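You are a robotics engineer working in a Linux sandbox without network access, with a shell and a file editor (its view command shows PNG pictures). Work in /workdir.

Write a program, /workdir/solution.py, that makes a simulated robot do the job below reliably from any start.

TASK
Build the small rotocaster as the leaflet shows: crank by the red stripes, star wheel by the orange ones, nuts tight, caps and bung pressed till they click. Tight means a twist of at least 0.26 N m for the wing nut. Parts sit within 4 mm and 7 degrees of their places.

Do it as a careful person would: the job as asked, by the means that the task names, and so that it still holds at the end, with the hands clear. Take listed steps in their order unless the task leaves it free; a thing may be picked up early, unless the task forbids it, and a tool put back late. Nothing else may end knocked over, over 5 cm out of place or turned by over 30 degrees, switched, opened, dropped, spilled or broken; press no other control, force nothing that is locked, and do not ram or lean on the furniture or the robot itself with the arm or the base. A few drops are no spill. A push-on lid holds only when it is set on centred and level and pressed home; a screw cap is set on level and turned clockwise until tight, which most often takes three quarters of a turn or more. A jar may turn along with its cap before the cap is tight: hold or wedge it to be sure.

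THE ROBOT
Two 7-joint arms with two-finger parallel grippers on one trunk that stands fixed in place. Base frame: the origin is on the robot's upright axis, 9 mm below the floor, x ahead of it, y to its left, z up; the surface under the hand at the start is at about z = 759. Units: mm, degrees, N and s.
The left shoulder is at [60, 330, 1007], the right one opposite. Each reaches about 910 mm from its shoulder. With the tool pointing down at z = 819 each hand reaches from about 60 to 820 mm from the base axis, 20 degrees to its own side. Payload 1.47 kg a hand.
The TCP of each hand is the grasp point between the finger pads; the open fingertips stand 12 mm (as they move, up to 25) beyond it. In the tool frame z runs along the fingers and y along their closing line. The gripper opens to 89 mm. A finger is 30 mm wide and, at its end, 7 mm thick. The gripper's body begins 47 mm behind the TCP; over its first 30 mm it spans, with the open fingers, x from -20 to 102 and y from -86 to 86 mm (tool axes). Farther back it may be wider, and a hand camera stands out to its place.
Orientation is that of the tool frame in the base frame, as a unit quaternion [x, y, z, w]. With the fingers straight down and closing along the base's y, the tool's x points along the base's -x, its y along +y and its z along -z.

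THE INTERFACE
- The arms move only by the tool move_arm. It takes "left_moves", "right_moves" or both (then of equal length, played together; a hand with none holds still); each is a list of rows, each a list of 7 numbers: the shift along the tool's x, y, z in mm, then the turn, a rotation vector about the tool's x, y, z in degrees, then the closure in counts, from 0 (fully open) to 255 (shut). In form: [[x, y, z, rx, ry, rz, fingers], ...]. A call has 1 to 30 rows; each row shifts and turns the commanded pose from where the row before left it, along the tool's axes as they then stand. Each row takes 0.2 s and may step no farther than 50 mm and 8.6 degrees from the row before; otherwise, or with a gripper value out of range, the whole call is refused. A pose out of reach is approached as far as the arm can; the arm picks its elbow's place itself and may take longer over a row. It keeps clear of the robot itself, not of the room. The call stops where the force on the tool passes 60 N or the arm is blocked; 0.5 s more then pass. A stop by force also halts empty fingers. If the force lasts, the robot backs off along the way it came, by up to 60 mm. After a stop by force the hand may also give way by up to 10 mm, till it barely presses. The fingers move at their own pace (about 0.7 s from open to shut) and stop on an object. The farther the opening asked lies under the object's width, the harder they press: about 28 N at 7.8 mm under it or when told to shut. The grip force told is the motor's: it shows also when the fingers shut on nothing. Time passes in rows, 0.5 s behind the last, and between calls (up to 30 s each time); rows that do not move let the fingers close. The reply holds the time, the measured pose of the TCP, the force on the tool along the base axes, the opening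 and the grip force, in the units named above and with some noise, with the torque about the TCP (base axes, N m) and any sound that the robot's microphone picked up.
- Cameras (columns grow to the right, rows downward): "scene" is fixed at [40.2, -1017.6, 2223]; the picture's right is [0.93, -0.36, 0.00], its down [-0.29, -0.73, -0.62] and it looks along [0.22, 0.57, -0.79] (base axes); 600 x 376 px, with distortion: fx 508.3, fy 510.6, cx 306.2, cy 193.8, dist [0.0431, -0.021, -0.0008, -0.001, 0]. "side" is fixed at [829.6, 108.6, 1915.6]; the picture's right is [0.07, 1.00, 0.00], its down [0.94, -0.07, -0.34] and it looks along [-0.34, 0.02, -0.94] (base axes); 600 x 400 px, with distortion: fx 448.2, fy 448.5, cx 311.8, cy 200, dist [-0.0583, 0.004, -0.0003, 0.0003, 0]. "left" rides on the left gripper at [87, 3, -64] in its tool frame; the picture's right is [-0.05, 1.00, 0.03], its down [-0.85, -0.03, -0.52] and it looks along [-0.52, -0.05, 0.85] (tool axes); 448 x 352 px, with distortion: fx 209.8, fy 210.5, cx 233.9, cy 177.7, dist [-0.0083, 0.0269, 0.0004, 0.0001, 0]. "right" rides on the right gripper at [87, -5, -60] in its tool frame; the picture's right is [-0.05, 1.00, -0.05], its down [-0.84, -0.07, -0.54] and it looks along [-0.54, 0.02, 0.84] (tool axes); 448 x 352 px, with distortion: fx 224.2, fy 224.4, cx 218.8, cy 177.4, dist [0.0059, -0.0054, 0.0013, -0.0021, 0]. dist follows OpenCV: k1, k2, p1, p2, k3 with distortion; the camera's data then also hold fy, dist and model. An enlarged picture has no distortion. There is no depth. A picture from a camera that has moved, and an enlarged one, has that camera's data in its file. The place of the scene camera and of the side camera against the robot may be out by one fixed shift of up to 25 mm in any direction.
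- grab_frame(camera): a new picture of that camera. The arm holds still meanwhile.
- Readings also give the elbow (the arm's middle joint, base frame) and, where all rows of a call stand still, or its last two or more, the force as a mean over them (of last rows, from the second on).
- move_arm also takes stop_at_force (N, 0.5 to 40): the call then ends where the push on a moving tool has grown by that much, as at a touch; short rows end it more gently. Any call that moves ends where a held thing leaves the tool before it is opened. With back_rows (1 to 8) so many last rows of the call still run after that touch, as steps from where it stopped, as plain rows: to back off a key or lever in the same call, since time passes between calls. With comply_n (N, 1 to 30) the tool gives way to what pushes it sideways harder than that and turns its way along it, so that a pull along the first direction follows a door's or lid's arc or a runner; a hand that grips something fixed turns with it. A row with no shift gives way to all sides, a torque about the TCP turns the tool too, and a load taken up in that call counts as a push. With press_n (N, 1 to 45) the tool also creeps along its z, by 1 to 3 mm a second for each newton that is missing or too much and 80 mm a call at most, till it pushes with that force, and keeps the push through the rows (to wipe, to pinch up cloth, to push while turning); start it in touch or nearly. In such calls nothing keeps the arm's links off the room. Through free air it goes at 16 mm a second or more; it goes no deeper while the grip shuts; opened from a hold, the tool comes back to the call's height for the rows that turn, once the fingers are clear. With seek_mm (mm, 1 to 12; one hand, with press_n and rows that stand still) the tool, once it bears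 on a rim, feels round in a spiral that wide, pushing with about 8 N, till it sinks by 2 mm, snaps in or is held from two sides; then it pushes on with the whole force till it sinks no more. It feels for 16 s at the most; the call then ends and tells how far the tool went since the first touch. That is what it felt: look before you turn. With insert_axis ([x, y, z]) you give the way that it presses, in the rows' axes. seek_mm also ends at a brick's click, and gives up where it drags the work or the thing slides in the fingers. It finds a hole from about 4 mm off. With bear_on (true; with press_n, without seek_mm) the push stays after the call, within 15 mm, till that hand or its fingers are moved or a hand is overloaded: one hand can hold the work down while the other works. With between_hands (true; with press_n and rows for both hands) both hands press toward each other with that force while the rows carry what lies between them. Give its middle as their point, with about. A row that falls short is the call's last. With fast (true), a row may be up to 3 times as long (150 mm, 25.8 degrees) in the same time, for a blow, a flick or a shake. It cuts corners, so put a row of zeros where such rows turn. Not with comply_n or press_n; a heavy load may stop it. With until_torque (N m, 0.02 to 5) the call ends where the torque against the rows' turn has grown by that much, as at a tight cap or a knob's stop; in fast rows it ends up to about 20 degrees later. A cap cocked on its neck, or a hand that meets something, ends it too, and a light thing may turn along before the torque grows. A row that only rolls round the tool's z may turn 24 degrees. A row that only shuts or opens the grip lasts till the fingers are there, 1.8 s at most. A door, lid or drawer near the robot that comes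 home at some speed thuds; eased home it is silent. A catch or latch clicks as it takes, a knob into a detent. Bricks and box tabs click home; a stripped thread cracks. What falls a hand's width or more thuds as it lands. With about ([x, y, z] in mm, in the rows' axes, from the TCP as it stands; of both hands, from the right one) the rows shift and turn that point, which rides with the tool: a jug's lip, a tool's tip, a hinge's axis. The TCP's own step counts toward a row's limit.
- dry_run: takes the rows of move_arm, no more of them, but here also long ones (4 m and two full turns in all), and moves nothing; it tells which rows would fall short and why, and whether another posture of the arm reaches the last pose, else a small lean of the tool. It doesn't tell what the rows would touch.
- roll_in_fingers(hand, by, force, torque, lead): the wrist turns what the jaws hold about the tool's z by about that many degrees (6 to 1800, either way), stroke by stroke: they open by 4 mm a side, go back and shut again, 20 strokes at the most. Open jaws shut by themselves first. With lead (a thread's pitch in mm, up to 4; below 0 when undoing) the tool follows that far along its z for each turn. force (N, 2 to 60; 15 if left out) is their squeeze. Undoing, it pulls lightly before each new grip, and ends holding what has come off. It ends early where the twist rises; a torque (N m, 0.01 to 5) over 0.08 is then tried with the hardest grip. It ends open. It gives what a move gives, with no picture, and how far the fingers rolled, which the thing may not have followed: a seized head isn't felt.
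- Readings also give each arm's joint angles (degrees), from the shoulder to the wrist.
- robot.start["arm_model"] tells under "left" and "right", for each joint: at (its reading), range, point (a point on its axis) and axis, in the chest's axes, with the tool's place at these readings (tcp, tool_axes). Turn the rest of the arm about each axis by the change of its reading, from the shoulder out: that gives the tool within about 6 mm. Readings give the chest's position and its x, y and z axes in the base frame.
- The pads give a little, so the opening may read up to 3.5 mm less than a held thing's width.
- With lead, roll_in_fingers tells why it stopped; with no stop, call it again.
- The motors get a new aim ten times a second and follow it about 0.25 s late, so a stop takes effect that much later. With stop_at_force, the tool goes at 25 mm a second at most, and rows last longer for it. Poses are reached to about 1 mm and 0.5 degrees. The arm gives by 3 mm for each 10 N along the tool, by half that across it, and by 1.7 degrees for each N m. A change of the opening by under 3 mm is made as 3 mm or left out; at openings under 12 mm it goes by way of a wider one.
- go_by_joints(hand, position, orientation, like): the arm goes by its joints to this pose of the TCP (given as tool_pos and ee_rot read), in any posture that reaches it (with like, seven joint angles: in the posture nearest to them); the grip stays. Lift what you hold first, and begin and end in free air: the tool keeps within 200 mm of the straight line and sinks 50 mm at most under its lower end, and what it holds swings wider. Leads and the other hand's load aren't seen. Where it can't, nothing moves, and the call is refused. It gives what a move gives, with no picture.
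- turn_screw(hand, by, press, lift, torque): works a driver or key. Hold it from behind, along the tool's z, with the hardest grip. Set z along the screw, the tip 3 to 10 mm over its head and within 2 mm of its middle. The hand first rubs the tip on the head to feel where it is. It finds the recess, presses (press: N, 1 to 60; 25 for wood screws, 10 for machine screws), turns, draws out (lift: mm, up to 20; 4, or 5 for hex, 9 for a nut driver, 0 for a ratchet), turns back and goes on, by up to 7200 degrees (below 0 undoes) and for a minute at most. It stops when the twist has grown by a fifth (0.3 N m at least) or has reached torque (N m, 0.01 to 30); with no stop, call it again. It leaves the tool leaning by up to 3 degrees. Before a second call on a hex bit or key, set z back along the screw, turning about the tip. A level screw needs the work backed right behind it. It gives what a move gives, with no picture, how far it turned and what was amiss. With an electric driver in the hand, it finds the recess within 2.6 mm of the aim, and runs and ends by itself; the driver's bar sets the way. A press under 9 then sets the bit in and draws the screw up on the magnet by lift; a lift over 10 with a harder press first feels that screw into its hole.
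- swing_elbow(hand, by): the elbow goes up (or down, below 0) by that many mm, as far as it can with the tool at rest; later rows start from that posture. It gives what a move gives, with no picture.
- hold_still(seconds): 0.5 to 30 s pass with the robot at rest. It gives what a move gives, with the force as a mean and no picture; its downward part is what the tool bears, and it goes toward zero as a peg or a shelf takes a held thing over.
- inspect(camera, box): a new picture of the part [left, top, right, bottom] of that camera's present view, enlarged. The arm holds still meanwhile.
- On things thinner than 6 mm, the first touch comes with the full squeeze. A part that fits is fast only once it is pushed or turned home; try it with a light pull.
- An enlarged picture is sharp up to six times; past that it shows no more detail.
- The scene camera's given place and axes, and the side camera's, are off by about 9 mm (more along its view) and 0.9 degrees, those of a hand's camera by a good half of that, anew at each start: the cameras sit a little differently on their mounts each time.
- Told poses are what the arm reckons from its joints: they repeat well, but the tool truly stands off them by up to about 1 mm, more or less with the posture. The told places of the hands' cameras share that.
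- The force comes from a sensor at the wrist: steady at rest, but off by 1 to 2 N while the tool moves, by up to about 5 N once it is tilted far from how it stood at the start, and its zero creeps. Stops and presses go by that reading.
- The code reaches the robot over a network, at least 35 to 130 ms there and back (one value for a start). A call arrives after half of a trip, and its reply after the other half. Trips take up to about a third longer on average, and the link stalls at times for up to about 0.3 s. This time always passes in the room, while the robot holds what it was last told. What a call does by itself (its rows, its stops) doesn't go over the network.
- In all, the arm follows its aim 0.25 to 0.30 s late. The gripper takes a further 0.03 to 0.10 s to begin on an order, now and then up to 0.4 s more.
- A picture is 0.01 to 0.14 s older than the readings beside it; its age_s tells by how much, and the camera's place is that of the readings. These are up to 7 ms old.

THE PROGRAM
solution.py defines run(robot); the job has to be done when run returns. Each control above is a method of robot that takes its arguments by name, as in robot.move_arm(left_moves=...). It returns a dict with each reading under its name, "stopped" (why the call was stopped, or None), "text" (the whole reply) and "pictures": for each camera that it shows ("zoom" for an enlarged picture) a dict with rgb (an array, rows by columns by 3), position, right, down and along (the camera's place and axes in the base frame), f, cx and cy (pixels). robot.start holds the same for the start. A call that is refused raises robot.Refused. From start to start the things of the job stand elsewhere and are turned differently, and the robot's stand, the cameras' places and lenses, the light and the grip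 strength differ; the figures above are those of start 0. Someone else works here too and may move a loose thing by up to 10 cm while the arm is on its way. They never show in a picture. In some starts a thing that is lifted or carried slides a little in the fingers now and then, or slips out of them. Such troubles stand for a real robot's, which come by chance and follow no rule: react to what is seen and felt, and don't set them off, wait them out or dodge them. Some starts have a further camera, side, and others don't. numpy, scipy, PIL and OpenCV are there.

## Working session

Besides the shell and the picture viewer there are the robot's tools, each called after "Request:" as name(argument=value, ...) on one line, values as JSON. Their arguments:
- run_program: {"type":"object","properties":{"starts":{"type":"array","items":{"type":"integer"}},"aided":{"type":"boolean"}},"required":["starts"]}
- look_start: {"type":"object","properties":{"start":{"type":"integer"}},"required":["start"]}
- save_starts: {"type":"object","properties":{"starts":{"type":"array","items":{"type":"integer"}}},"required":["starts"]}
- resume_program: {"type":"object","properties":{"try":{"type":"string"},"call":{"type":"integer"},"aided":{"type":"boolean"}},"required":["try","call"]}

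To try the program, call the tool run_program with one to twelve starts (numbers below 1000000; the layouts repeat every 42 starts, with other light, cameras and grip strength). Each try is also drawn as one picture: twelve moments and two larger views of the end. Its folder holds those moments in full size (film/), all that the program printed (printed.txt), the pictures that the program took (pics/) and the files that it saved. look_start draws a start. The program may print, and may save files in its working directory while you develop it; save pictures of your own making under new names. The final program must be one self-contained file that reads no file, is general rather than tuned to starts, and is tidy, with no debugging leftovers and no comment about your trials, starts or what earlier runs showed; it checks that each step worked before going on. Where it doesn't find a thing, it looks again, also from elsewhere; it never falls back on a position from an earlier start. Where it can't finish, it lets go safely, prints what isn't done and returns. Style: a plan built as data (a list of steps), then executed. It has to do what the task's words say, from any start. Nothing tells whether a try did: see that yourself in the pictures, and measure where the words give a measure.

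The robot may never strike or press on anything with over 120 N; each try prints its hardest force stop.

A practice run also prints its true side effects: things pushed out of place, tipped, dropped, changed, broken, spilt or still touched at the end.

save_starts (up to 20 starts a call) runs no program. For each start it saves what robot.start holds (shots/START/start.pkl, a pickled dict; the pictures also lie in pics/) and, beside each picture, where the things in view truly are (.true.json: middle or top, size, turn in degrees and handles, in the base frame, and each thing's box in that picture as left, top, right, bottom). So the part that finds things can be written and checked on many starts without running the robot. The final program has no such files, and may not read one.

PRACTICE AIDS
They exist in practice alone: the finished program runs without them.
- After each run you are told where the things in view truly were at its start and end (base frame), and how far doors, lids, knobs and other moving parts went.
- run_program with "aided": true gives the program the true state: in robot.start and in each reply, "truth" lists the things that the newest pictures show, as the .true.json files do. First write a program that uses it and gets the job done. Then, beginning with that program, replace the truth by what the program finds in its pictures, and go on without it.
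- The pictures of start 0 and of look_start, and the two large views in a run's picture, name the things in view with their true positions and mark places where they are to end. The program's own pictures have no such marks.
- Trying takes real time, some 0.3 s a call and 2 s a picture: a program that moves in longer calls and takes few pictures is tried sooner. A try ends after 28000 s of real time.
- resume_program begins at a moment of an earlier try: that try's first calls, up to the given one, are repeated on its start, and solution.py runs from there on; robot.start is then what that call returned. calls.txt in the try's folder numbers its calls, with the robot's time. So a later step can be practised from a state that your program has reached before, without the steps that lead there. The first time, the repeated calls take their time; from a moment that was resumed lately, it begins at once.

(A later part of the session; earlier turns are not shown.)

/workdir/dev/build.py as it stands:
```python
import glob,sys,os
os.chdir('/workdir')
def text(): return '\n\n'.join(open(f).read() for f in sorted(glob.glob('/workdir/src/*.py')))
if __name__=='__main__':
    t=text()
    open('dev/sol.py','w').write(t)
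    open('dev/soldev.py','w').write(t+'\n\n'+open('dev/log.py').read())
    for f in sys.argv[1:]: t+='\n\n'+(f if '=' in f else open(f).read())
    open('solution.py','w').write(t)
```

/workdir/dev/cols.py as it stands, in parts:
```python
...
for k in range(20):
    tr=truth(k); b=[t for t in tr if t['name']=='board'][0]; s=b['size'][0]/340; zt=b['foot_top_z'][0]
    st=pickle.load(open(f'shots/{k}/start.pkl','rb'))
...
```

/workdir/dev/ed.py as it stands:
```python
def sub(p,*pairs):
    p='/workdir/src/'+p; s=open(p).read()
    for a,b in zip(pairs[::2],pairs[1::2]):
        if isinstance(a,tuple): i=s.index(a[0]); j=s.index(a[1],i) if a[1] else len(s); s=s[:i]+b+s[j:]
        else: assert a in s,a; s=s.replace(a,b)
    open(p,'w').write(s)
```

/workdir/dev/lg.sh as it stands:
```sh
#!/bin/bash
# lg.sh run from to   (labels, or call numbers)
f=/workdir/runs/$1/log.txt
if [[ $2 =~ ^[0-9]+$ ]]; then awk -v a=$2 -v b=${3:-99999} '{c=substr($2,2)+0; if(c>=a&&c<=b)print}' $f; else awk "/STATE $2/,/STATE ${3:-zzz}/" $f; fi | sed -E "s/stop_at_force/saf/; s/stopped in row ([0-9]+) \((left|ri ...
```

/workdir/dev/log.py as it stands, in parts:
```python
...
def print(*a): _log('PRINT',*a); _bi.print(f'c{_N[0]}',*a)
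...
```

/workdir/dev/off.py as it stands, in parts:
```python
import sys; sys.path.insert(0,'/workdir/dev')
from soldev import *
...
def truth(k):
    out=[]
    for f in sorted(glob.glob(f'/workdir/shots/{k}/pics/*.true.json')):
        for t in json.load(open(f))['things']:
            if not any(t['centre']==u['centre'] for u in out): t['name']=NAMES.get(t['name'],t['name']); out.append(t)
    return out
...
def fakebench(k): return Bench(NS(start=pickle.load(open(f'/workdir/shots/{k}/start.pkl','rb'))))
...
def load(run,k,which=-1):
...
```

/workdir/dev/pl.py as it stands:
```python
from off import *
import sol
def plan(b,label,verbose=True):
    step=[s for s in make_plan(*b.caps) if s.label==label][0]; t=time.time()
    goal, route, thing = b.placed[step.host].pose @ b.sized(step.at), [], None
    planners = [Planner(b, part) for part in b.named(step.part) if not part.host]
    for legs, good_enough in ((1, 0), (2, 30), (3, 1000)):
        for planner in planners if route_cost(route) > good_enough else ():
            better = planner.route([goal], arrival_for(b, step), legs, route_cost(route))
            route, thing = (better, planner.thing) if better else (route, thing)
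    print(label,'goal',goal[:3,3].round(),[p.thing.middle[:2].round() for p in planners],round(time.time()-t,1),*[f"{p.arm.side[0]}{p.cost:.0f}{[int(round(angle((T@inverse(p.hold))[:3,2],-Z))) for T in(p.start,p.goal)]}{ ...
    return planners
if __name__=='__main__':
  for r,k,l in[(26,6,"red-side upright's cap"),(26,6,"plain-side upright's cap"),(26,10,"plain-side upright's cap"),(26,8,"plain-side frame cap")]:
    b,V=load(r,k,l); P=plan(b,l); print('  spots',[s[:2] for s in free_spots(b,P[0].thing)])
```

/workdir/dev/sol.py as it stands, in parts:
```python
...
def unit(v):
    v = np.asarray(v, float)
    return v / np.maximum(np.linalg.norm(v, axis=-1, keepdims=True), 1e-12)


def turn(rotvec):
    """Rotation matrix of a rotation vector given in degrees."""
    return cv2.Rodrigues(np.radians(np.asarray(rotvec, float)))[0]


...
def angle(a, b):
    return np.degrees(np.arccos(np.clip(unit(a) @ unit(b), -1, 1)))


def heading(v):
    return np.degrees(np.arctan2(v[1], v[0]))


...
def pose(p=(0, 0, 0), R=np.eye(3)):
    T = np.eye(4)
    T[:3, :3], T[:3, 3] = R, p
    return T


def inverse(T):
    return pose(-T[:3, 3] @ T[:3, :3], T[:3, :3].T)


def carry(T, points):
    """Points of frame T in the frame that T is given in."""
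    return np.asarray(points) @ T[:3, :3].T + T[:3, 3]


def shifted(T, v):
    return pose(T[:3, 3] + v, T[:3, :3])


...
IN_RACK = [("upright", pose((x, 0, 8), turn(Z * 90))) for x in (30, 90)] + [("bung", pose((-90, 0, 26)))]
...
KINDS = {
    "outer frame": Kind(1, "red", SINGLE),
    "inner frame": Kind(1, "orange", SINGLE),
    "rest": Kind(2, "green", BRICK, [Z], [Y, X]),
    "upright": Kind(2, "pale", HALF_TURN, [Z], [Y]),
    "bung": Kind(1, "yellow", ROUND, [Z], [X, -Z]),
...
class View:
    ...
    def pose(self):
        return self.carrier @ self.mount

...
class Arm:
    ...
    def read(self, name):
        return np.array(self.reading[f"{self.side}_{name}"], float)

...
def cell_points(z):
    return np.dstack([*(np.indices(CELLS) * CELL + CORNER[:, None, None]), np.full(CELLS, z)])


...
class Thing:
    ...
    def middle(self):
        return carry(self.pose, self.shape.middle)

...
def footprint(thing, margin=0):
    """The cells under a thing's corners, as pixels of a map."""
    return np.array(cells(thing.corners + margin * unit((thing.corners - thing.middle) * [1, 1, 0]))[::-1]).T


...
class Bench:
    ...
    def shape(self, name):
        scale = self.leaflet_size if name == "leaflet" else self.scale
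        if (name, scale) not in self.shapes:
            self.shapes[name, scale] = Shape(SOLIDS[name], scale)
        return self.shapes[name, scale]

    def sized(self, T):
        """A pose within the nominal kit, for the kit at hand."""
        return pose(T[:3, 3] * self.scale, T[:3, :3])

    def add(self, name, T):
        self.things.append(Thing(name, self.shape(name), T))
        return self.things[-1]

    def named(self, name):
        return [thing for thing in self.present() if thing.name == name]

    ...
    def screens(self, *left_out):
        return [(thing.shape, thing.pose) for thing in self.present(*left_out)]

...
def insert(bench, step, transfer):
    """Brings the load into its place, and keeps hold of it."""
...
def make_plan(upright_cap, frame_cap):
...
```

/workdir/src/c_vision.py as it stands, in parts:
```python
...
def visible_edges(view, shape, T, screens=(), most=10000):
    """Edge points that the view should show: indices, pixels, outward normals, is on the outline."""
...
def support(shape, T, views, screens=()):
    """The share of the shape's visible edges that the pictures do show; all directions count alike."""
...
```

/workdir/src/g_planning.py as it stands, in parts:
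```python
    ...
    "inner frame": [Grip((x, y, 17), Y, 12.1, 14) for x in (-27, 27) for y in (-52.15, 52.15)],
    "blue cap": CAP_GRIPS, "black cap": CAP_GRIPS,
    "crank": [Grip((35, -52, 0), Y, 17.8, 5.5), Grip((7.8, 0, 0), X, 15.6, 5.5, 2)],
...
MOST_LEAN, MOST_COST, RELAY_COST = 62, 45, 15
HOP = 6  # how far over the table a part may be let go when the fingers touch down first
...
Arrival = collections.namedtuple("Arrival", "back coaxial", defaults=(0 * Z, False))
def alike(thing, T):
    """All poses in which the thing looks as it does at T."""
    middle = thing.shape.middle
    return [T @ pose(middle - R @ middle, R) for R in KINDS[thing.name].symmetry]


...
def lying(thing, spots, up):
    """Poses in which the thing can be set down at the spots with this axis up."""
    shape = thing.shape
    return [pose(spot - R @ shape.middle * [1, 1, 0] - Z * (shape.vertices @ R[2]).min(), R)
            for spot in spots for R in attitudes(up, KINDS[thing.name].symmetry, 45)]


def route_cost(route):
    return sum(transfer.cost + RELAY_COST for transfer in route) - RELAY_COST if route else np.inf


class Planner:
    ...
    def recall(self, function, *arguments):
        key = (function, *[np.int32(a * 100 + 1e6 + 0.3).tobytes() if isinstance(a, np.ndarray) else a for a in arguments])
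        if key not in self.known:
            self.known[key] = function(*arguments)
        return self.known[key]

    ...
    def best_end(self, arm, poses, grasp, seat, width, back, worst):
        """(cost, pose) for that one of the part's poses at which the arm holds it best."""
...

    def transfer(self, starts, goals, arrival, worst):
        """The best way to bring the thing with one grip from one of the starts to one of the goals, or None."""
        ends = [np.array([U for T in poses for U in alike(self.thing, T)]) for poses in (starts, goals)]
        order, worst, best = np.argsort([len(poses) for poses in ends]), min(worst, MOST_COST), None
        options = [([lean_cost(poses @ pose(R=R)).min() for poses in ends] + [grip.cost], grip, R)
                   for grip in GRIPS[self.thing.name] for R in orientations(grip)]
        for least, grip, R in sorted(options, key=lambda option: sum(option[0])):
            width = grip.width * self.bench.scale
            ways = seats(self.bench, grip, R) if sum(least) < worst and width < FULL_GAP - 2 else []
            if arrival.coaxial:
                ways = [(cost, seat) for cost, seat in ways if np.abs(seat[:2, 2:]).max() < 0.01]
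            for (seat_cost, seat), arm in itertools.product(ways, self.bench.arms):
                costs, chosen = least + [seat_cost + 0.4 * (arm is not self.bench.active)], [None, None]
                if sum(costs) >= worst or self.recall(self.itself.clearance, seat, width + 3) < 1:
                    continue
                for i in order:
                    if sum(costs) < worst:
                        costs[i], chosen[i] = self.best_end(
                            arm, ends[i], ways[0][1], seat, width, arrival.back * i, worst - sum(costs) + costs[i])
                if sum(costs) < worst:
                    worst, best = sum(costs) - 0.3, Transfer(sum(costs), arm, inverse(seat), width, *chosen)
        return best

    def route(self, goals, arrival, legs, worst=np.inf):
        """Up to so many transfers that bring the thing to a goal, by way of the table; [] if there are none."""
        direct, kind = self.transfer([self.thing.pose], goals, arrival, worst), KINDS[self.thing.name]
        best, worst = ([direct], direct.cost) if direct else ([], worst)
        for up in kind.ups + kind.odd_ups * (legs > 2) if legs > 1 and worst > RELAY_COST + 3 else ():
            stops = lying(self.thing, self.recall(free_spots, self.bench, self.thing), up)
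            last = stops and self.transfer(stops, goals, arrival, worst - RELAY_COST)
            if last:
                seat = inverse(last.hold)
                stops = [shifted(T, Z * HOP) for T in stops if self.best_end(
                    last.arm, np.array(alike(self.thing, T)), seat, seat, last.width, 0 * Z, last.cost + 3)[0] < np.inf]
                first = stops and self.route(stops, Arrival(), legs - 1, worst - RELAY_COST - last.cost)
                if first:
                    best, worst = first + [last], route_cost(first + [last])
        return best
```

```bash
cd /workdir/dev; cat > /tmp/e.py <<'EOF'
import sys; sys.path.insert(0,'/workdir/dev')
from ed import sub
sub('g_planning.py',
"def transfer(self, starts, goals, arrival, worst):","def transfer(self, starts, goals, arrival, worst, arms):",
"itertools.product(ways, self.bench.arms):","itertools.product(ways, arms):",
("    def route(self, goals",None),'''    def route(self, goals, arrival, legs, worst=np.inf):
        """Up to so many transfers that bring the thing to a goal, by way of the table; [] if there are none."""
        kind, arms = KINDS[self.thing.name], self.bench.arms
        direct = self.transfer([self.thing.pose], goals, arrival, worst, arms)
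        best, worst = ([direct], direct.cost) if direct else ([], worst)
        usual = any(T[2, :3] @ up > 0.95 for T in alike(self.thing, self.thing.pose) for up in kind.ups)
        for up, arm in itertools.product(kind.ups + kind.odd_ups * (legs > 2 and not usual), arms):
            if legs == 1 or worst < RELAY_COST + 3:
                break
            stops = lying(self.thing, self.recall(free_spots, self.bench, self.thing), up)
            last = stops and self.transfer(stops, goals, arrival, worst - RELAY_COST, [arm])
            if last:
                seat = inverse(last.hold)
                stops = [shifted(T, Z * HOP) for T in stops if self.best_end(
                    arm, np.array(alike(self.thing, T)), seat, seat, last.width, 0 * Z, last.cost + 3)[0] < np.inf]
                first = stops and self.route(stops, Arrival(), legs - 1, worst - RELAY_COST - last.cost)
                if first:
                    best, worst = first + [last], route_cost(first + [last])
        return best
''')
EOF
python3 /tmp/e.py; cd ..; python3 dev/build.py dev/log.py "_LIMIT=12000"; cd dev
cat > plan_all.py <<'EOF'
from pl import *
def truthbench(k):
    b=fakebench(k); tr=truth(k); bt=tr[0]; b.scale=bt['size'][0]/340; b.table=bt['foot_top_z'][0]
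    for t in tr:
        sh=b.shape(t['name']); R=turn(Z*t['yaw'])@turn(X*90*(t['tilt']>45)); T=pose(np.array(t['centre'])-R@sh.middle,R)
        if t['name']=='board': T[2,3]=b.table
        elif t['foot_top_z'][0]<b.table+3: T[2,3]+=b.table-carry(T,sh.vertices)[:,2].min()
        b.add(t['name'],T)
    b.placed['board']=b.things[0]; u=sorted(b.named('upright'),key=lambda t:t.middle[1]); d=unit(u[1].middle-u[0].middle)
    r=b.add('rack',pose([*(u[0].middle-30*b.scale*d)[:2],b.table],turn(Z*heading(d)))); b.add('bung',r.pose@b.sized(IN_RACK[2][1]))
    P=cell_points(0); b.bare=np.float32((P[...,0]>230)&(P[...,0]<1000)&(abs(P[...,1])<720))
    b.add('leaflet',pose([max(750,carry(b.things[0].pose,b.things[0].shape.vertices)[:,0].max()+40),b.things[0].middle[1]+60,b.table]))
    b.caps=("blue cap","black cap")[::1 if k%2 else -1]
    return b
if __name__=='__main__':
  for k in sys.argv[1:]:
    b=load(*map(int,k.split(':')),'peg')[0] if ':' in k else truthbench(int(k)); o=[]; t0=time.time()
    for s in make_plan(*b.caps):
        if s.label in b.placed: continue
        host=b.placed[s.host]; goal=host.pose@b.sized(s.at)
        if all(t.host for t in b.named(s.part)): b.placed[s.label]=b.add(s.part,goal); b.placed[s.label].host=host; continue
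        t1=time.time(); r,t=plan(b,s.label,False)
        ln=lambda p,T:round(angle((T@inverse(p.hold))[:3,2],-Z))
        d=lambda p:f"{p.arm.side[0]}{p.cost:.0f}({ln(p,p.start)},{ln(p,p.goal)})".replace('(0,0)','')
        if not r or route_cost(r)>9: o.append(f"{s.part[:3]}:"+('>'.join(map(d,r)) or 'NONE')+f'[{time.time()-t1:.0f}s]')
        t=t or [t for t in b.named(s.part) if not t.host][0]
        t.pose,t.host=goal,host; b.placed[s.label]=t
        if r: b.active=r[-1].arm
    print(k,round(time.time()-t0),' '.join(o),flush=True)
EOF
python3 - <<'EOF'
s=open('/workdir/dev/pl.py').read()
s=s.replace("    print(label,'goal'","    if not verbose: return route,thing\n    print(label,'goal'")
s=s.replace('''(26,6,"plain-side upright's cap"),(26,10,"plain-side upright's cap"),''','')
open('/workdir/dev/pl.py','w').write(s)
EOF
python3 pl.py; (python3 plan_all.py 26:6 26:7 26:8 26:9 26:10 25:2 25:3 25:5 24:1 > /tmp/a.txt &  python3 plan_all.py 11 12 13 14 15 16 17 18 19 > /tmp/b.txt; wait; cat /tmp/a.txt /tmp/b.txt)
```

```text
red-side upright's cap goal [319. 104. 901.] [array([ 549., -323.]), array([ 493., -248.])] 18.0 r2[0, 0][ 343. -128.] r29[60, 30][ 290. -120.] l2[0, 0][319. 104.]
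  spots [array([ 290., -120.]), array([ 350., -135.]), array([550., 195.]), array([ 530., -325.])]
plain-side frame cap goal [654. -48. 892.] [array([ 510., -361.])] 7.6 r4[0, 0][ 338. -158.] r25[60, 30][ 345. -165.] r2[0, 0][654. -48.]
  spots [array([ 345., -165.]), array([ 335., -225.]), array([490., 200.]), array([ 375., -620.])]
26:6 32 bla:r2>r29(60,30)>l2[18s] bla:r2>r20(38,52)[4s] blu:r3>l21(52,38)[7s] blu:r25(53,38)[0s] win:r6(15,15)>r1[0s]
26:7 25 blu:l2>r25(60,30)>l2[13s] blu:r21(30,60)[0s] bla:r25(52,38)[0s] bla:r2>l22(52,38)[4s] cra:r19(45,45)[1s] win:r0>l1[0s] win:r3(8,8)>l1[0s]
26:8 17 blu:r21(30,60)[0s] blu:r2>l21(38,52)[5s] bla:r4>r25(60,30)>r2[8s]
26:9 18 blu:l23(37,52)[1s] blu:l2>l23(60,30)[4s] bla:r2>l21(60,30)[8s] bla:r23(52,38)[0s]
26:10 26 upr:r17(45,45)[2s] bla:r3>l25(60,30)>l2[15s] bla:r21(37,52)[0s] blu:r25(52,38)[1s] blu:r2>l22(52,38)[4s]
25:2 15 blu:r2>l21(38,52)[9s] blu:r21(38,52)[0s] bla:r22(52,37)[0s] cra:r2(8,8)>l1[2s] sta:r28(52,38)[1s]
25:3 21 bla:r3>l25(60,30)>l2[14s] bla:r21(30,60)[0s] blu:r3>l22(52,38)[4s] win:NONE[1s]
25:5 13 blu:r21(30,60)[0s] blu:l21(30,60)[0s] bla:r24(53,38)[0s] bla:r2>l25(60,30)>l2[8s]
24:1 20 bla:r4>l26(60,30)>l2[8s] blu:r2>l21(52,38)[8s] blu:r21(52,38)[0s]
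11 21 blu:r21(30,60)[0s] blu:r8(15,15)>r25(60,30)>r2(8,8)[7s] bla:r2>l21(52,38)[4s] sta:r3(7,7)>r2(8,8)[7s]
12 13 out:l1(8,8)>l1[4s] bla:r21(52,38)[0s] blu:r2>r23(60,30)[3s]
13 33 blu:r11(30,30)[1s] bla:r2>r23(60,30)>l3(8,8)[17s] bla:r2>l21(60,30)[4s] cra:r1>l0[2s] sta:r9(30,30)[5s]
14 12 bla:r21(38,52)[0s] bla:r2>l21(38,52)[5s] blu:r2>l22(52,38)[4s]
15 10 blu:r21(30,60)[0s] bla:r2>l22(52,38)[7s] bla:r27(45,45)[0s]
16 5 blu:r26(45,45)[0s]
17 16 blu:r28(60,30)>r4(15,15)[6s] blu:r2>r20(38,52)[4s] bla:r21(52,38)[0s]
18 11 blu:r24(45,45)[0s] blu:r7(8,8)>r23(60,30)>r1[8s]
19 12 blu:r21(38,52)[0s] blu:l2>l21(37,52)[5s] bla:r2>l23(45,45)[4s]
```

```bash
cd /workdir/dev; python3 -c "
from pl import *
b,V=load(25,3,'peg')
print([(t.middle.round(),t.pose[2,:3]) for t in b.named('wing nut')], b.table)
import numpy as np
ims=[]
for r,k in [(26,6),(26,7),(26,8),(26,9),(26,10),(25,2),(25,3),(25,5)]:
    b,V=load(r,k,'peg'); im=np.dstack([np.uint8(b.bare*200)]*3).copy()
    for t in b.things: cv2.polylines(im,[cv2.convexHull(np.int32(footprint(t)))],True,(0,0,255))
    ims.append(im[::-1,::-1])
    P=np.array([t.middle for t in b.things if t.name in KINDS]); print(k,P.min(0).round(),P.max(0).round())
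cv2.imwrite('/tmp/s.png',np.vstack([np.hstack(ims[:4]),np.hstack(ims[4:])]))
"; cat ../src/cc_spotting.py
```

```text
[(array([ 624., -215.,  754.]), array([-0.,  0.,  1.])), (array([825., 149., 754.]), array([-0.,  0.,  1.]))] 744.024096756075
6 [ 262. -581.  756.] [727. 639. 834.]
7 [ 295. -408.  748.] [724. 673. 817.]
8 [ 299. -590.  758.] [798. 494. 830.]
9 [ 270. -497.  760.] [757. 639. 837.]
10 [ 408. -611.  747.] [816. 518. 818.]
2 [ 308. -539.  747.] [815. 536. 820.]
3 [ 305. -653.  749.] [825. 438. 818.]
5 [ 290. -497.  758.] [763. 592. 829.]
# ---------------------------------------------------------------------------
# Spotting things by their colours
# ---------------------------------------------------------------------------

# As logarithms of ratios to the blue table: redness, blueness, their spread, least and most brightness.
COLOURS = {
    "table": (0, 0, 0.045, -0.45, 0.2), "blue": (-0.27, 0.3, 0.13, -1.3, 0.4),
    "green": (-0.38, -0.54, 0.18, -1.2, 0.6), "red": (0.9, -0.2, 0.18, -1, 0.5),
    "orange": (0.62, -0.8, 0.17, -0.7, 0.7), "brown": (0.55, -0.53, 0.14, -1, 0.2),
    "ochre": (0.27, -0.8, 0.17, -0.8, 0.8), "yellow": (0.22, -1.1, 0.2, -0.8, 0.8),
    "wood": (0.24, -0.58, 0.15, -0.5, 0.8), "pale": (0.18, -0.32, 0.11, -0.3, 1.1),
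    "white": (0.13, -0.2, 0.08, -0.1, 1.2), "paper": (0.17, -0.27, 0.14, -0.3, 1.2),
    "slate": (0.12, -0.19, 0.07, -0.6, 0.1), "black": (0.1, -0.14, 0.08, -2, -0.35),
    "steel": (0.1, -0.13, 0.09, 0.25, 1.5)}
RIVALS = {"table": [], "orange": ["wood"], "brown": ["wood"]}


def tints(rgb):
    """Each pixel's redness, blueness and brightness against the table's."""
    logs = np.log(cv2.GaussianBlur(rgb, (0, 0), 0.7) + 8)
    tint = np.dstack([logs[..., 0] - logs[..., 1], logs[..., 2] - logs[..., 1], logs.mean(-1)])
    blueness = tint[..., 1] - tint[..., 0]
    table = (blueness > 0.1) & (blueness < 0.55) & (tint[..., 2] > 3.9)
    if table.mean() < 0.03:
        return tint - [-0.12, 0.15, np.median(tint[..., 2]) - 0.4]
    for _ in range(2):
        tint -= np.median(tint[table], axis=0)
        table = (np.abs(tint) < [0.06, 0.06, 0.5]).all(-1)
    coarse = cv2.resize(np.dstack([tint * table[..., None], table]), None, None, 0.125, 0.125, cv2.INTER_AREA)
    local = cv2.resize(cv2.GaussianBlur(coarse, (0, 0), 5), table.shape[::-1])
    return tint - local[..., :3] / (local[..., 3:] + 0.02)


class Palette(dict):
    """For each colour, how much every pixel of a view looks like it rather than like the table."""

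    def __init__(self, view):
        self.tint, self.blank = tints(view.rgb), view.rgb.max(-1) == 0
        self.contrast = (np.array(np.gradient(np.sqrt(view.light), axis=(0, 1))) ** 2).sum((0, 3))
        table = cv2.erode(np.uint8(cv2.blur(self["table"], (7, 7)) > 0.6), np.ones((13, 13)))
        if table.any():
            paint(table, np.argwhere(table)[:, ::-1], 1)
        self.over_table = table > 0

    def likeness(self, colour):
        red, blue, spread, dark, bright = COLOURS[colour]
        redness, blueness, brightness = self.tint.transpose(2, 0, 1)
        beyond = (brightness - np.clip(brightness, dark, bright)) / 0.12
        if colour == "steel":  # it may mirror something dark, but glints all the same
            glint = cv2.blur(np.hypot(*np.gradient(brightness)), (3, 3))
            beyond *= np.clip((0.09 - glint) / 0.05, 0, 1)
        return np.exp(-(((redness - red) ** 2 + (blueness - blue) ** 2) / spread ** 2 + beyond ** 2) / 2)

    def __missing__(self, colour):
        own = self.likeness(colour)
        rivals = sum(self.likeness(other) for other in RIVALS.get(colour, ["table"]))
        self[colour] = (1.12 * own / (own + rivals + 0.12)).astype(np.float32)
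        return self[colour]


def hull(pixels):
    return cv2.convexHull(np.rint(pixels * 8).astype(np.int32))


def paint(canvas, pixels, value):
    cv2.fillConvexPoly(canvas, hull(pixels), value, shift=3)


def covered(view, screens):
    """The pixels that show any of the screens."""
    canvas = np.zeros(view.size[::-1], np.uint8)
    for shape, T in screens:
        key = (shape, T.tobytes(), view.mount.tobytes())
        if key not in view.outlines:
            pixels = np.clip(view.project(carry(T, shape.vertices)), -5000, 5000)
            ahead = (carry(T, shape.vertices) - view.eye) @ view.pose[:3, 2] > 0
            view.outlines[key] = [hull(pixels[span]) for span in shape.spans if ahead[span].any()]
        for outline in view.outlines[key]:
            cv2.fillConvexPoly(canvas, outline, 1, shift=3)
    return cv2.dilate(canvas, np.ones((5, 5))) > 0


def blind(view, screens):
    """The pixels in which nothing new can be seen."""
    return covered(view, [*view.screens, *screens]) | view.palette.blank


def concealed(view, shape, T, screens):
    """The pixels that are blind, or in which screens stand before the shape at T."""
    index, pixels, _, _ = visible_edges(view, shape, T, most=150)
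    points, hidden = carry(T, shape.points[index]), blind(view, [])
    free = unhidden(points + 2 * unit(view.eye - points), view.eye, screens)
    if not free.all():
        rows, columns = np.nonzero(covered(view, screens) & covered(view, [(shape, T)]))
        hidden[rows, columns] |= ~free[cKDTree(pixels).query(np.c_[columns, rows])[1]]
    return hidden


class Matcher:
    """Compares drawings of a shape with the colours of a view whose pixels are `grain` mm wide."""
    BORDER, UNSEEN = 100, 0.3

    def __init__(self, view, shape, hidden, grain):
        zoom = np.clip(3 * grain / np.sqrt(shape.radius), 0.1, 1)
        self.view, self.shape, self.zoom = view, shape, zoom
        self.colours = sorted({solid.colour for solid in shape.solids})
        maps = [view.palette[colour] for colour in self.colours]
        maps = [np.where(hidden, np.float32(self.UNSEEN), m) for m in maps + [np.max(maps, axis=0)]]
        self.maps = [np.pad(cv2.resize(m, None, None, zoom, zoom, cv2.INTER_AREA), self.BORDER,
                            constant_values=self.UNSEEN) for m in maps]

    def best(self, T, reach):
        """How well the shape can be made to match by moving it up to `reach` pixels, and its pose then."""
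        points = carry(T, self.shape.vertices)
        pixels = (np.clip(self.view.project(points), -5000, 5000) + 0.5) * self.zoom - 0.5 + self.BORDER
        reach = int(reach * self.zoom)
        low = np.maximum(pixels.min(0) - 3, reach).astype(int)
        high = np.minimum(pixels.max(0) + 5, np.array(self.maps[0].shape[::-1]) - reach).astype(int)
        if (high - low < 3).any():
            return 0.0, T
        labels = np.zeros((high - low)[::-1] * 3, np.uint8)
        corners = (pixels - low) * 3 + 1
        for i in np.argsort(np.maximum.reduceat(points[:, 2], [span.start for span in self.shape.spans])):
            paint(labels, corners[self.shape.spans[i]], self.colours.index(self.shape.solids[i].colour) + 1)
        labels = labels[1::3, 1::3]
        areas = [labels == i + 1 for i in range(len(self.colours))]
        weights = np.sqrt([area.sum() + 1e-6 for area in areas])
        areas.append((cv2.dilate(labels, np.ones((5, 5))) > 0) & (labels == 0))
        window = tuple(slice(a - reach, b + reach) for a, b in zip(low[::-1], high[::-1]))
        scores = sum(cv2.matchTemplate(m[window], np.float32(area * weight / max(area.sum(), 1)), cv2.TM_CCORR)
                     for m, area, weight in zip(self.maps, areas, [*weights / weights.sum(), -0.6]))
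        _, score, _, at = cv2.minMaxLoc(scores)
        middle = carry(T, self.shape.middle)
        moved = self.view.on_level(self.view.project(middle) + (np.array(at) - reach) / self.zoom, middle[2])
        return score, shifted(T, moved - middle)


def blobs(view, colour, hidden):
    """Yields the centre, half the extent and the area, in pixels, of each patch of a colour."""
    mask = (view.palette[colour] > 0.5) & view.palette.over_table & ~hidden
    joined = cv2.morphologyEx(mask.astype(np.uint8), cv2.MORPH_CLOSE, np.ones((3, 3)))
    _, _, stats, centres = cv2.connectedComponentsWithStats(joined)
    for i in np.argsort(-stats[1:, 4])[:6] + 1:
        yield centres[i], stats[i, 2:4].max() / 2, stats[i, 4]


def attitudes(up, symmetry, step):
    """The distinct ways, `step` degrees apart, in which a thing can lie with this axis up."""
    level = turn(X * 180) if up[2] < -0.99 else turn(unit(np.cross(up, Z)) * angle(up, Z))
    folds = sum(angle(R @ up, up) < 1 for R in symmetry)
    return [turn(Z * yaw) @ level for yaw in np.arange(0, 360 / folds if folds < 12 else 1, step)]


def explained(view, shape, T, hidden):
    """The share of the contrast within the shape's outline that its own edges account for."""
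    pixels = visible_edges(view, shape, T)[1]
    rows, columns = np.nonzero(covered(view, [(shape, T)]) & ~hidden)
    if not len(rows) or not len(pixels):
        return 0.0
    near = 1.5 + shape.spacing / 2 / view.grain(carry(T, shape.middle))
    distances = cKDTree(pixels).query(np.c_[columns, rows], distance_upper_bound=near)[0]
    contrast = view.palette.contrast[rows, columns]
    return contrast @ (distances < near) / (contrast.sum() + 1e-6)


def exposure(view, shape, T, screens):
    """From 0 to 1, how plainly the view would show the shape at T."""
    points = carry(T, shape.skin[::len(shape.skin) // 60 + 1])
    pixels = view.project(points)
    shown = view.shows(pixels) & (sample(view.rgb, pixels).max(-1) > 0)
    return (shown & unhidden(points, view.eye, [*view.screens, *screens])).mean() ** 3 if shown.mean() > 0.2 else 0.0


def merit(shape, T, views, screens):
    """From 0 to 1, how well the views bear out that the shape stands at T."""
    total, weights = 0.0, 0.1
    for view in views:
        weight = exposure(view, shape, T, screens)
        if weight > 0.01:
            hidden = concealed(view, shape, T, screens)
            colours = Matcher(view, shape, hidden, view.grain(carry(T, shape.middle))).best(T, 0)[0]
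            edges = support(shape, T, [view], screens) * explained(view, shape, T, hidden)
            total, weights = total + weight * np.sqrt(max(colours, 0) * edges), weights + weight
    return total / weights


def spot(view, shape, kind, ups, levels, screens):
    """Yields (score, pose) for what may be this shape, lying at one of the levels with one of the axes up."""
    hidden = blind(view, screens)
    marks = np.vstack([solid.vertices for solid in shape.solids if solid.colour == kind.colour])
    mark, least_area = (marks.min(0) + marks.max(0)) / 2, np.prod(np.sort(np.ptp(marks, axis=0))[1:]) / 12
    for centre, extent, area in blobs(view, kind.colour, hidden):
        grain = view.grain(view.on_level(centre, levels[0]))
        if area * grain ** 2 < least_area:
            continue
        matcher, trials = Matcher(view, shape, hidden, grain), []
        for floor, up in itertools.product(levels, ups):
            for R in attitudes(up, kind.symmetry, np.clip(800 / shape.radius, 6, 15)):
                height = floor - ((shape.vertices - mark) @ R[2]).min()
                T = pose(view.on_level(centre, height) - R @ mark, R)
                trials.append(matcher.best(T, min(extent, 60) + 0.3 * shape.radius / grain))
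        least = max(0.2, max(score for score, _ in trials) - 0.15)
        yield from (trial for trial in trials if trial[0] > least)


def distinct(trials, shape, kind, most):
    """The poses of the best (score, pose) trials, leaving out near repeats and crowds at one place."""
    kept = []
    for _, T in sorted(trials, key=lambda trial: -trial[0]):
        near = [U for U in kept if np.linalg.norm(carry(T, shape.middle) - carry(U, shape.middle)) < shape.radius / 2]
        alike = any(np.trace(U[:3, :3].T @ T[:3, :3] @ R) > 2.8 for U in near for R in kind.symmetry)
        if len(kept) < most and len(near) < 4 and not alike:
            kept.append(T)
    return kept
```

View /tmp/s.png

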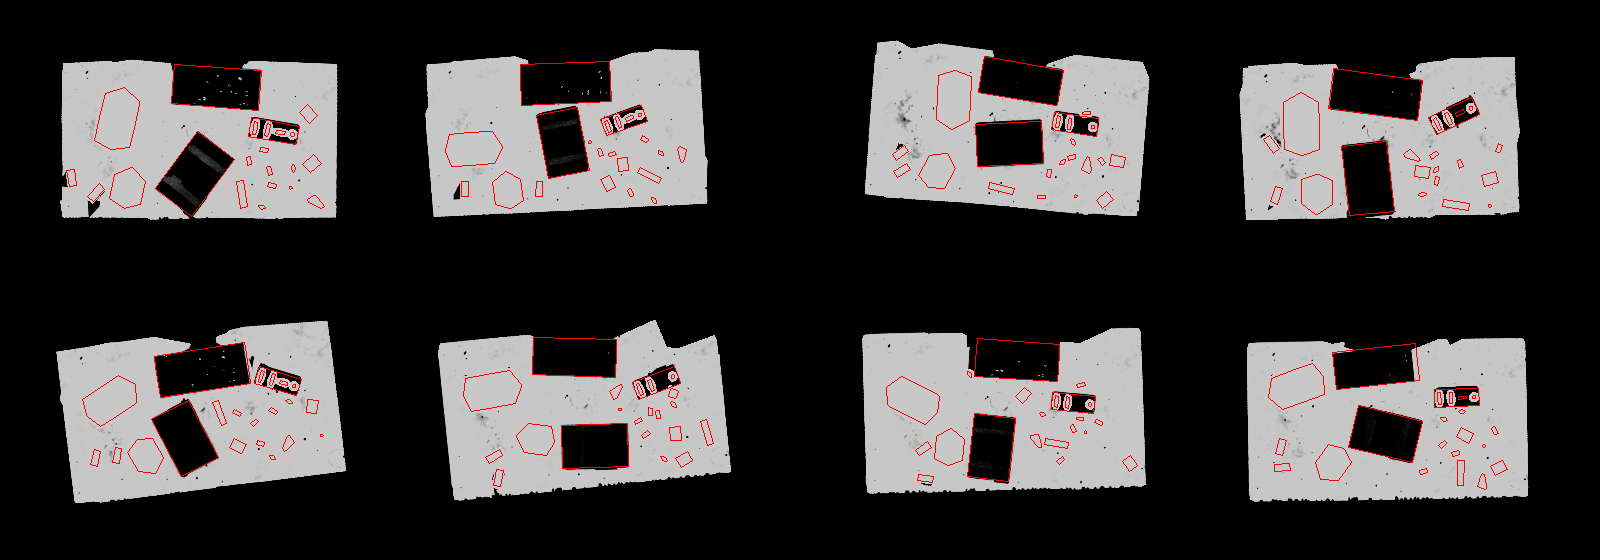

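```bash
cd /workdir/dev; python3 -c "
from pl import *
for r,k in [(26,3),(26,6),(26,7),(26,8),(26,9),(26,10),(25,2),(25,3),(25,5),(25,6),(24,1),(24,3),(18,0)]:
    b,V=load(r,k,'peg'); S=pickle.load(open(f'/workdir/runs/{r:03d}_start{k}/states.pkl','rb')); B=b.placed['board']; o=[]
    for v in V[:min(S[0]['pic']-2,24)]:
        sc=b.screens(B); n=len(visible_edges(v,B.shape,B.pose,sc)[0])
        o.append(('w' if v.name=='wide' else '')+(f'{support(B.shape,B.pose,[v],sc)*100:.0f}' if n>350 else '-'))
    print(r,k,' '.join(o))
"; cat ../src/c_vision.py | sed -n 60,200p
```

```text
26 3 w41 w- w- w76 w77 w- w- w- w79 w77 34 51 35 28 60 71 42 54 66 46 33 32 28 28
26 6 w71 w- w84 w78 w89 w- w- w- w79 w82 86 84 90 90 73 88 83 83 73 84 85 79 82 91
26 7 w89 w46 w66 w82 w84 w- w- w- w71 w76 75 87 89 82 64 - 67 87 65 92 78 70 67 81
26 8 w70 w- w90 w82 w84 w- w- w69 w82 w81 90 80 83 82 83 86 89 95 81 91 89 80 75 85
26 9 w66 w- w67 w84 w82 w- w- w- w83 w70 72 72 82 79 82 78 83 67 88 90 79 79 86 -
26 10 w83 w- w67 w84 w79 w71 w- w- w72 w76 85 83 87 87 79 79 85 66 78 79 70 83 82 84
25 2 w81 w- w76 w85 w84 w- w- w- w93 w87 90 77 88 88 79 86 88 87 72 88 86 82 94 83
25 3 w88 w- w- w84 w84 w- w- w- w82 w80 73 78 92 83 78 83 84 83 67 90 78 59 80 81
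25 5 w68 w- w71 w81 w81 w85 w- w- w85 w83 86 72 80 91 46 86 90 91 79 85 93 70 81 89
25 6 w70 w- w84 w80 w89 w- w- w- w80 w82 85 83 89 85 76 89 83 84 81 88 87 81 81 90
24 1 w79 w- w86 w84 w85 w- w- w- w71 w75 82 56 83 60 66 85 84 85 79 88 88 85 87 90
24 3 w90 w- w- w85 w83 w- w- w- w80 w81 80 75 92 88 84 82 86 86 63 84 75 66 81 78
18 0 w73 w- w68 w84 w84 w- w- w- w61 w70 85 77 89 84 84 82 89 89 70 88 92 83 88 92
    flat = pixels.reshape(len(pixels), -1, 2)
    values = cv2.remap(image, flat, None, cv2.INTER_LINEAR, borderMode=cv2.BORDER_REPLICATE)
    return values.reshape(pixels.shape[:-1] + image.shape[2:])


def unhidden(points, eye, screens):
    """Which points are in plain sight past the (shape, pose) pairs in screens."""
    free = np.ones(len(points), bool)
    for shape, T in screens:
        off_line = np.cross(carry(T, shape.middle) - eye, unit(points - eye))
        near = free & (np.linalg.norm(off_line, axis=1) < shape.radius)
        if near.any():
            back = inverse(T)
            free[near] = ~shape.hides(carry(back, points[near]), carry(back, eye))
    return free


def visible_edges(view, shape, T, screens=(), most=10000):
    """Edge points that the view should show: indices, pixels, outward normals, is on the outline."""
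    eye = carry(inverse(T), view.eye)
    facing = np.einsum("nkj,nj->nk", shape.sides, unit(eye - shape.points))
    outline = (facing.max(1) > 0) & (facing.min(1) <= 0)
    points = carry(T, shape.points)
    pixels = view.project(points)
    crease = ~shape.smooth & (facing.min(1) > 0.12)
    index = np.flatnonzero((outline | crease) & view.shows(pixels, 3))
    index = index[::len(index) // most + 1]
    lifted = carry(T, shape.points[index] + (BEVEL + 0.05) * shape.sides[index].sum(1))
    index = index[unhidden(lifted, view.eye, [(shape, T), *view.screens, *screens])]
    pixels = pixels[index]
    along = unit(view.project(carry(T, shape.points[index] + 0.1 * shape.tangents[index])) - pixels)
    normals = along[:, ::-1] * [1, -1]
    front = shape.sides[index, facing[index].argmax(1)]
    inward = np.cross(front, shape.tangents[index])
    inward *= -np.sign((inward * shape.sides[index].sum(1)).sum(1))[:, None]
    inside = view.project(carry(T, shape.points[index] + 0.1 * inward)) - pixels
    normals *= np.where((normals * inside).sum(1) > 0, -1, 1)[:, None]
    return index, pixels, normals, outline[index]


def edge_profiles(view, pixels, normals, steps):
    """How strong an edge lies at each inner step along the normals: in light, and in grey levels."""
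    along = normals[:, None, None, ::-1] * [1, -1] * np.array([-2.5, -1, 1, 2.5])[:, None, None]
    strips = sample(view.light, pixels[:, None, None] + along + normals[:, None, None] * steps[:, None])
    one, other = (strips[:, 0] + strips[:, 1]) / 2, (strips[:, 2] + strips[:, 3]) / 2
    agreement = np.einsum("nsc,nsc->ns", one[:, 2:] - one[:, :-2], other[:, 2:] - other[:, :-2])
    contrast = np.sqrt(np.maximum(agreement, 0))
    return contrast, contrast / (2 * np.sqrt((one + other)[:, 1:-1] @ np.full(3, 1 / 6)))


def find_edges(view, pixels, normals, reach):
    """For each pixel, how far along its normal the likeliest edge lies, and that edge's contrast."""
    if not len(pixels):
        return np.zeros((2, 0))
    steps = np.arange(-int(reach) - 2, int(reach) + 3)
    contrast, levels = edge_profiles(view, pixels, normals, steps)
    before, here, after = contrast[:, :-2], contrast[:, 1:-1], contrast[:, 2:]
    steps, levels = steps[2:-2], ((here >= before) & (here > after)) * levels[:, 1:-1]
    rows, best = np.arange(len(pixels)), (levels / (levels + 12) * np.exp(-(steps / reach) ** 2)).argmax(1)
    before, here, after = before[rows, best], here[rows, best], after[rows, best]
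    fine = np.clip((after - before) / np.maximum(2 * (2 * here - before - after), 1e-6), -0.5, 0.5)
    return steps[best] + fine, levels[rows, best]


def edge_motions(view, shape, T, frame, screens, most):
    """Visible edge pixels, their normals, and how far each moves per mm or degree that the frame moves."""
    index, pixels, normals, _ = visible_edges(view, shape, T, screens, most)
    points, axes = carry(T, shape.points[index]), frame[:3, :3].T[:, None]
    moves = np.concatenate([axes + 0 * points, np.radians(np.cross(axes, points - frame[:3, 3]))])
    return pixels, normals, ((view.project(points + moves * 1e-3) - pixels) * normals).sum(-1).T * 1e3


def rough_step(shape, T, views, frame, spread, screens, slack):
    """The move, in units of the spread, that brings the most edges onto edges up to `slack` mm away."""
    profiles, motions, half = [], [], 24
    for view in views:
        pixels, normals, motion = edge_motions(view, shape, T, frame, screens, 60 + 150 // len(views))
        if len(pixels):
            stride = max(slack / view.grain(carry(T, shape.middle)) / half, 0.6)
            levels = edge_profiles(view, pixels, normals, np.arange(-half - 1, half + 2) * stride)[1]
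            profiles.append(levels / (levels + 12))
            motions.append(motion * spread / stride)
    best, random = np.zeros((1, 6)), np.random.default_rng(0)
    for width, blur in ((1, 4), (0.5, 3), (0.3, 2), (0.17, 1), (0.1, 1), (0.05, 0)) if profiles else ():
        wide = cv2.blur(cv2.dilate(np.vstack(profiles), np.ones((1, blur | 1))), (2 * blur + 1, 1))
        trials = np.vstack([best, np.resize(best, (500, 6)) + random.normal(0, 0.6 * width, (500, 6))])
        at = np.clip(trials @ np.vstack(motions).T + half + 0.5, 0, 2 * half).astype(int)
        scores = wide[np.arange(len(wide)), at].mean(1) - 0.008 * (trials ** 2).sum(1)
        best = trials[np.argsort(-scores)[:15]]
    return best[0]


def fit(shape, T, views, spread, screens=(), slack=0.0, axes=np.eye(3), pivot=None):
    """The pose near T at which the shape's edges lie best on those in the pictures.

    spread tells how far it may be shifted along the axes and turned about them round the pivot;
    slack, in mm, how far to search for edges that may be more than a millimetre off.
    """
    frame = pose(carry(T, shape.middle) if pivot is None else pivot, axes)
    within, spread = inverse(frame) @ T, np.array(spread, float)
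    views = [view for view in views if view.shows(view.project(carry(T, shape.skin))).any()]
    x = rough_step(shape, T, views, frame, spread, screens, slack) if slack else np.zeros(6)
    for reach in (1.5 + slack / 10, 1 + slack / 30, 0.6, None):
        moved = frame @ nudged(np.eye(4), x * spread)
        T = moved @ within
        if reach is None or not views:
            return T
        rows = []
        for view in views:
            pixels, normals, motion = edge_motions(view, shape, T, moved, screens, 400)
            grain = view.grain(carry(T, shape.middle))
            noise, pixel_reach = np.hypot(0.35, 0.15 / grain), np.clip(reach / grain, 2, 20)
            offsets, contrast = find_edges(view, pixels, normals, pixel_reach)
            weights = np.clip((contrast - 2) / 10, 0, 1) * min(1, 40 / (len(pixels) + 1)) / noise ** 2
            rows.append(np.c_[motion * spread, offsets, weights, np.tile([2 * noise, pixel_reach], (len(pixels), 1))])
        J, (offsets, weights, finest, widest) = np.vstack(rows)[:, :6], np.vstack(rows)[:, 6:].T
        step = np.zeros(6)
        for k in range(1, 9):
            w = weights / (1 + ((J @ step - offsets) / np.maximum(finest, widest / k)) ** 2) ** 2
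            step = np.linalg.solve(J.T @ (J * w[:, None]) + np.eye(6), J.T @ (w * offsets) - x)
        x = x + step


def on_table(slack, turning=5):
    """The spread of a thing that may have been pushed about, but lies as it lay."""
    return [slack, slack, 0.001, 0.001, 0.001, turning]


def support(shape, T, views, screens=()):
    """The share of the shape's visible edges that the pictures do show; all directions count alike."""
    borne, total = 0.0, 3.0
    for view in views:
        _, pixels, normals, outline = visible_edges(view, shape, T, screens, 400)
        tolerance = np.hypot(0.9, 0.4 / view.grain(carry(T, shape.middle)))
        offsets, contrast = find_edges(view, pixels, normals, 2 * tolerance)
        crowding = ((normals @ normals.T) ** 4).mean(1) if len(pixels) else 1
        weights = np.where(outline, 0.5, 0.25) / np.maximum(crowding, 0.12)
        borne += weights @ (np.clip((contrast - 1) / 3, 0, 1) / (1 + (offsets / tolerance) ** 4))
        total += weights.sum()
    return borne / total
```

```bash
cd /workdir; grep -h PRINT runs/026_start{6,7,8,9,10}/log.txt | cut -c1-150; echo; dev/lg.sh 026_start10 495 545
```

```text
[477s c296 p71] PRINT red-side upright's cap: no black cap lies so that it can be taken
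[592s c357 p81] PRINT red-side upright's cap: the black cap met something on its way down
[643s c391 p86] PRINT red-side upright's cap: the right hand can't get to its place
[826s c523 p102] PRINT red-side upright's cap: the black cap won't go in
[1029s c653 p121] PRINT plain-side upright's cap: no black cap lies so that it can be taken
[1404s c859 p169] PRINT crank: the crank has shifted too far in the fingers
[1474s c889 p177] PRINT crank: the crank has shifted too far in the fingers
[2779s c1403 p242] PRINT The rotocaster is built.
[2779s c1403 p242] PRINT real 2779 cpu 201 pics 242
[187s c101 p33] PRINT orange-side rest: the rest has slipped out of the fingers
[535s c303 p63] PRINT red-side upright: the upright won't go in
[1199s c720 p131] PRINT crank: the crank has shifted too far in the fingers
[3043s c1290 p194] PRINT The rotocaster is built.
[3043s c1290 p194] PRINT real 3043 cpu 100 pics 194
[776s c462 p95] PRINT plain-side frame cap: the black cap isn't where it was
[816s c477 p99] PRINT plain-side frame cap: the black cap isn't where it was
[835s c486 p102] PRINT plain-side frame cap: no black cap lies so that it can be taken
[2608s c1079 p194] PRINT The rotocaster is built.
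[2608s c1079 p194] PRINT real 2608 cpu 142 pics 194
[1412s c878 p178] PRINT first wing nut: the wing nut isn't where it was
[2805s c1277 p212] PRINT The rotocaster is built.
[2805s c1277 p212] PRINT real 2805 cpu 154 pics 212
[558s c314 p73] PRINT red-side upright's cap: the black cap isn't where it was
[704s c388 p86] PRINT plain-side upright's cap: no black cap lies so that it can be taken
[737s c397 p89] PRINT plain-side upright's cap: no black cap lies so that it can be taken
[1021s c537 p126] PRINT orange-side frame cap: the blue cap doesn't sit in its place
[2757s c1108 p201] PRINT The rotocaster is built.
[2757s c1108 p201] PRINT real 2757 cpu 178 pics 201

[c496 p118] hand blue cap [1.1 . .] [.2 -.1 -.1] sup .74
[c497 p119] sight outer frame [-. 1.1 .] [. . .1] sup .84
[c501 p120] hand blue cap [.5 .1 -.6] [-.1 -.1 .1] sup .88
[c501 p120] host outer frame [-. -.3 -.2] [-.1 -. -.1] sup .83
[c506 p120] r {saf: 3} TOUCH [550.2 -13. 903.2] F [-.2 -.4 .3] M [.05 -.04 -.05] g 37.1
[c507 p120] r {p5} [550.5 -12.9 903.] F [-1.9 -1.3 5.7] M [.18 .09 -.01] g 37.1
[c507 p120] SHORT 2.12
[c508 p120] r {p1} [550.5 -13. 903.2] F [-.1 -.2 .6] M [.06 -.02 -.04] g 37.1
[c510 p121] hand blue cap [.5 -1.2 -.4] [.2 -.3 .] sup .88
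[c510 p121] host outer frame [-. -.7 -.2] [-.1 -. -.1] sup .78
[c510 p121] (state)
[c514 p122] host outer frame [.4 -.7 -.1] [-. -. -.1] sup .67
[c514 p122] CHECK [.5 1.2 2.8 .8 .4 .3]
[c518 p122] r {saf: 4} TOUCH [539.7 7.2 922.8] F [-.6 .2 .7] M [-.09 -.03 .02] g .0
[c519 p122] r {p11} [540.2 7.5 922.6] F [-2.7 -2.9 11.4] M [-.09 .09 .03] g .0
[c520 p122] r {p19} [540.8 7.2 922.1] F [-3.9 -4.4 20.1] M [-.13 .22 .03] g .0
[c521 p122] r {p27} [540.9 7.4 922.1] F [-4.1 -4.3 28.4] M [-.12 .27 .03] g .0
[c522 p122] r {p35} [541.2 7.4 922.] F [-5.8 -4.1 36.] M [-.09 .34 .05] g .0
[c523 p122] r {p44} [541.3 7.4 921.9] F [-6.7 -5.1 44.8] M [-.19 .49 .07] g .0
[c524 p122] r {p44} [541.1 7.3 921.9] F [-3.8 -2.6 44.6] M [-.09 .36 .03] g .0
[c525 p122] r {p44} [541. 7.3 921.9] F [-2.2 -2.5 44.3] M [-.04 .32 .02] g .0
[c526 p122] r {p1} [533.4 1.9 922.3] F [1.5 -.2 2.5] M [-.03 -.1 .] g .0
[c531 p123] host outer frame [-1. .4 .3] [-. . -.] sup .68
[c537 p126] examine blue cap .49 [536.4 6.9 888.9] [-. .13 .99]
[c537 p126] PRINT orange-side frame cap: the blue cap doesnt sit in its place
[c539 p126] (state)
[c539 p126] take blue cap right 2.5 [8, 0] w 36.76 [536. 7. 889.]
[c541 p127] sight blue cap [-.1 -.1 -.] [. -. -.2] sup .92
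```

```bash
cd /workdir; dev/lg.sh 026_start7 700 760;  cat dev/show.py
```

```text
[c704 p128] host outer frame [. -1. .4] [. . -.1] sup .91
[c704 p128] CHECK [. -.9 2.2 -.5 -. -.2]
[c704 p128] == STATE crank
[c704 p128] take crank right 19.45 [45, 45] w 16.74 [525. -408. 751.]
[c707 p129] sight crank [-.2 -.5 -.2] [.4 -. -.4] sup .82
[c717 p129] go_b r
[c719 p130] hand crank [-2.7 -.6 1.6] [.1 3.4 .3] sup .88
[c720 p131] sight outer frame [-.5 .8 -.5] [-.1 . .1] sup .84
[c720 p131] PRINT crank: the crank has shifted too far in the fingers
[c722 p131] set_down [320. 100. 757.]
[c724 p132] hand crank [-.5 -.3 .2] [. .1 .] sup .91
[c727 p132] r {saf: 2.5} TOUCH [346.9 49.9 775.2] F [. -1. .1] M [.14 -.06 .12] g 16.3
[c730 p132] (state)
[c730 p132] take crank left 4.33 [15, 15] w 16.74 [344. 75. 751.]
[c732 p132] go_b r
[c734 p133] sight crank [1.8 .7 .5] [.2 -. -.6] sup .77
[c740 p134] hand crank [-1.1 -.1 -.2] [.2 -.1 -.2] sup .79
[c741 p135] sight outer frame [.7 -.3 .2] [.1 . -.4] sup .72
[c745 p136] hand crank [-.2 -. .] [.1 -.3 -.1] sup .81
[c745 p136] host outer frame [-.4 -.5 -.3] [-.1 -. .2] sup .73
[c750 p136] l {p6} [757.5 168.2 906.] F [6.6 .4 -.3] M [-.04 -.18 -.26] g 16.3
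[c750 p136] SHORT -5.78
[c751 p136] l {p1} [758.1 168. 904.7] F [2.2 .4 .3] M [-.03 -.1 -.11] g 16.3
[c753 p137] hand crank [-. -.2 .2] [-.1 -.2 .] sup .84
[c753 p137] host outer frame [-.2 .1 -.2] [-. -. .] sup .45
[c753 p137] (state)
[c757 p138] host outer frame [-2.5 -1.2 -.9] [. -. .] sup .86
[c757 p138] CHECK [.8 -.6 .3 4.1 1.4 .5]
[c757 p138] == STATE star wheel
[c757 p138] take star wheel right 6.55 [7, 8] w 39.87 [706. -150. 780.]
from off import *
def show(run,idx,out='/tmp/s.png',k=1.5,cols=3,raw=False):
    D,S=pickle.load(open(f'/workdir/runs/{run}/data.pkl','rb')); sc=S[-1]['scale']; sh={}; ims=[]
    def shape(n):
        if n not in sh: sh[n]=Shape(LEAFLET) if n=='leaflet' else Shape(SOLIDS[n],sc)
        return sh[n]
    for i in idx:
        d=D[i-1]; v=mkview(d); v.mount=d['cal']; last={}
        for n,T,U in d['fits']:
            if n in SOLIDS: last[n]=U
        items=[] if raw else [(shape(n),U) for n,U in last.items()]
        im=overlay(v,items,k*448/v.size[0]); cv2.putText(im,f'p{i}',(4,18),0,.6,(0,255,255),2); ims.append(im)
    h=max(i.shape[0] for i in ims); w=max(i.shape[1] for i in ims); cols=min(cols,len(ims)); rows=-(-len(ims)//cols)
    M=np.zeros((rows*h,cols*w,3),np.uint8)
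    for j,im in enumerate(ims): M[j//cols*h:j//cols*h+im.shape[0],j%cols*w:j%cols*w+im.shape[1]]=im
    cv2.imwrite(out,M)
if __name__=='__main__':
    a=sys.argv[2:]; o={}
    for x in [x for x in a if '=' in x]: o[x.split('=')[0]]=eval(x.split('=')[1])
    show(sys.argv[1],[int(x) for x in a if '=' not in x],**o)
```

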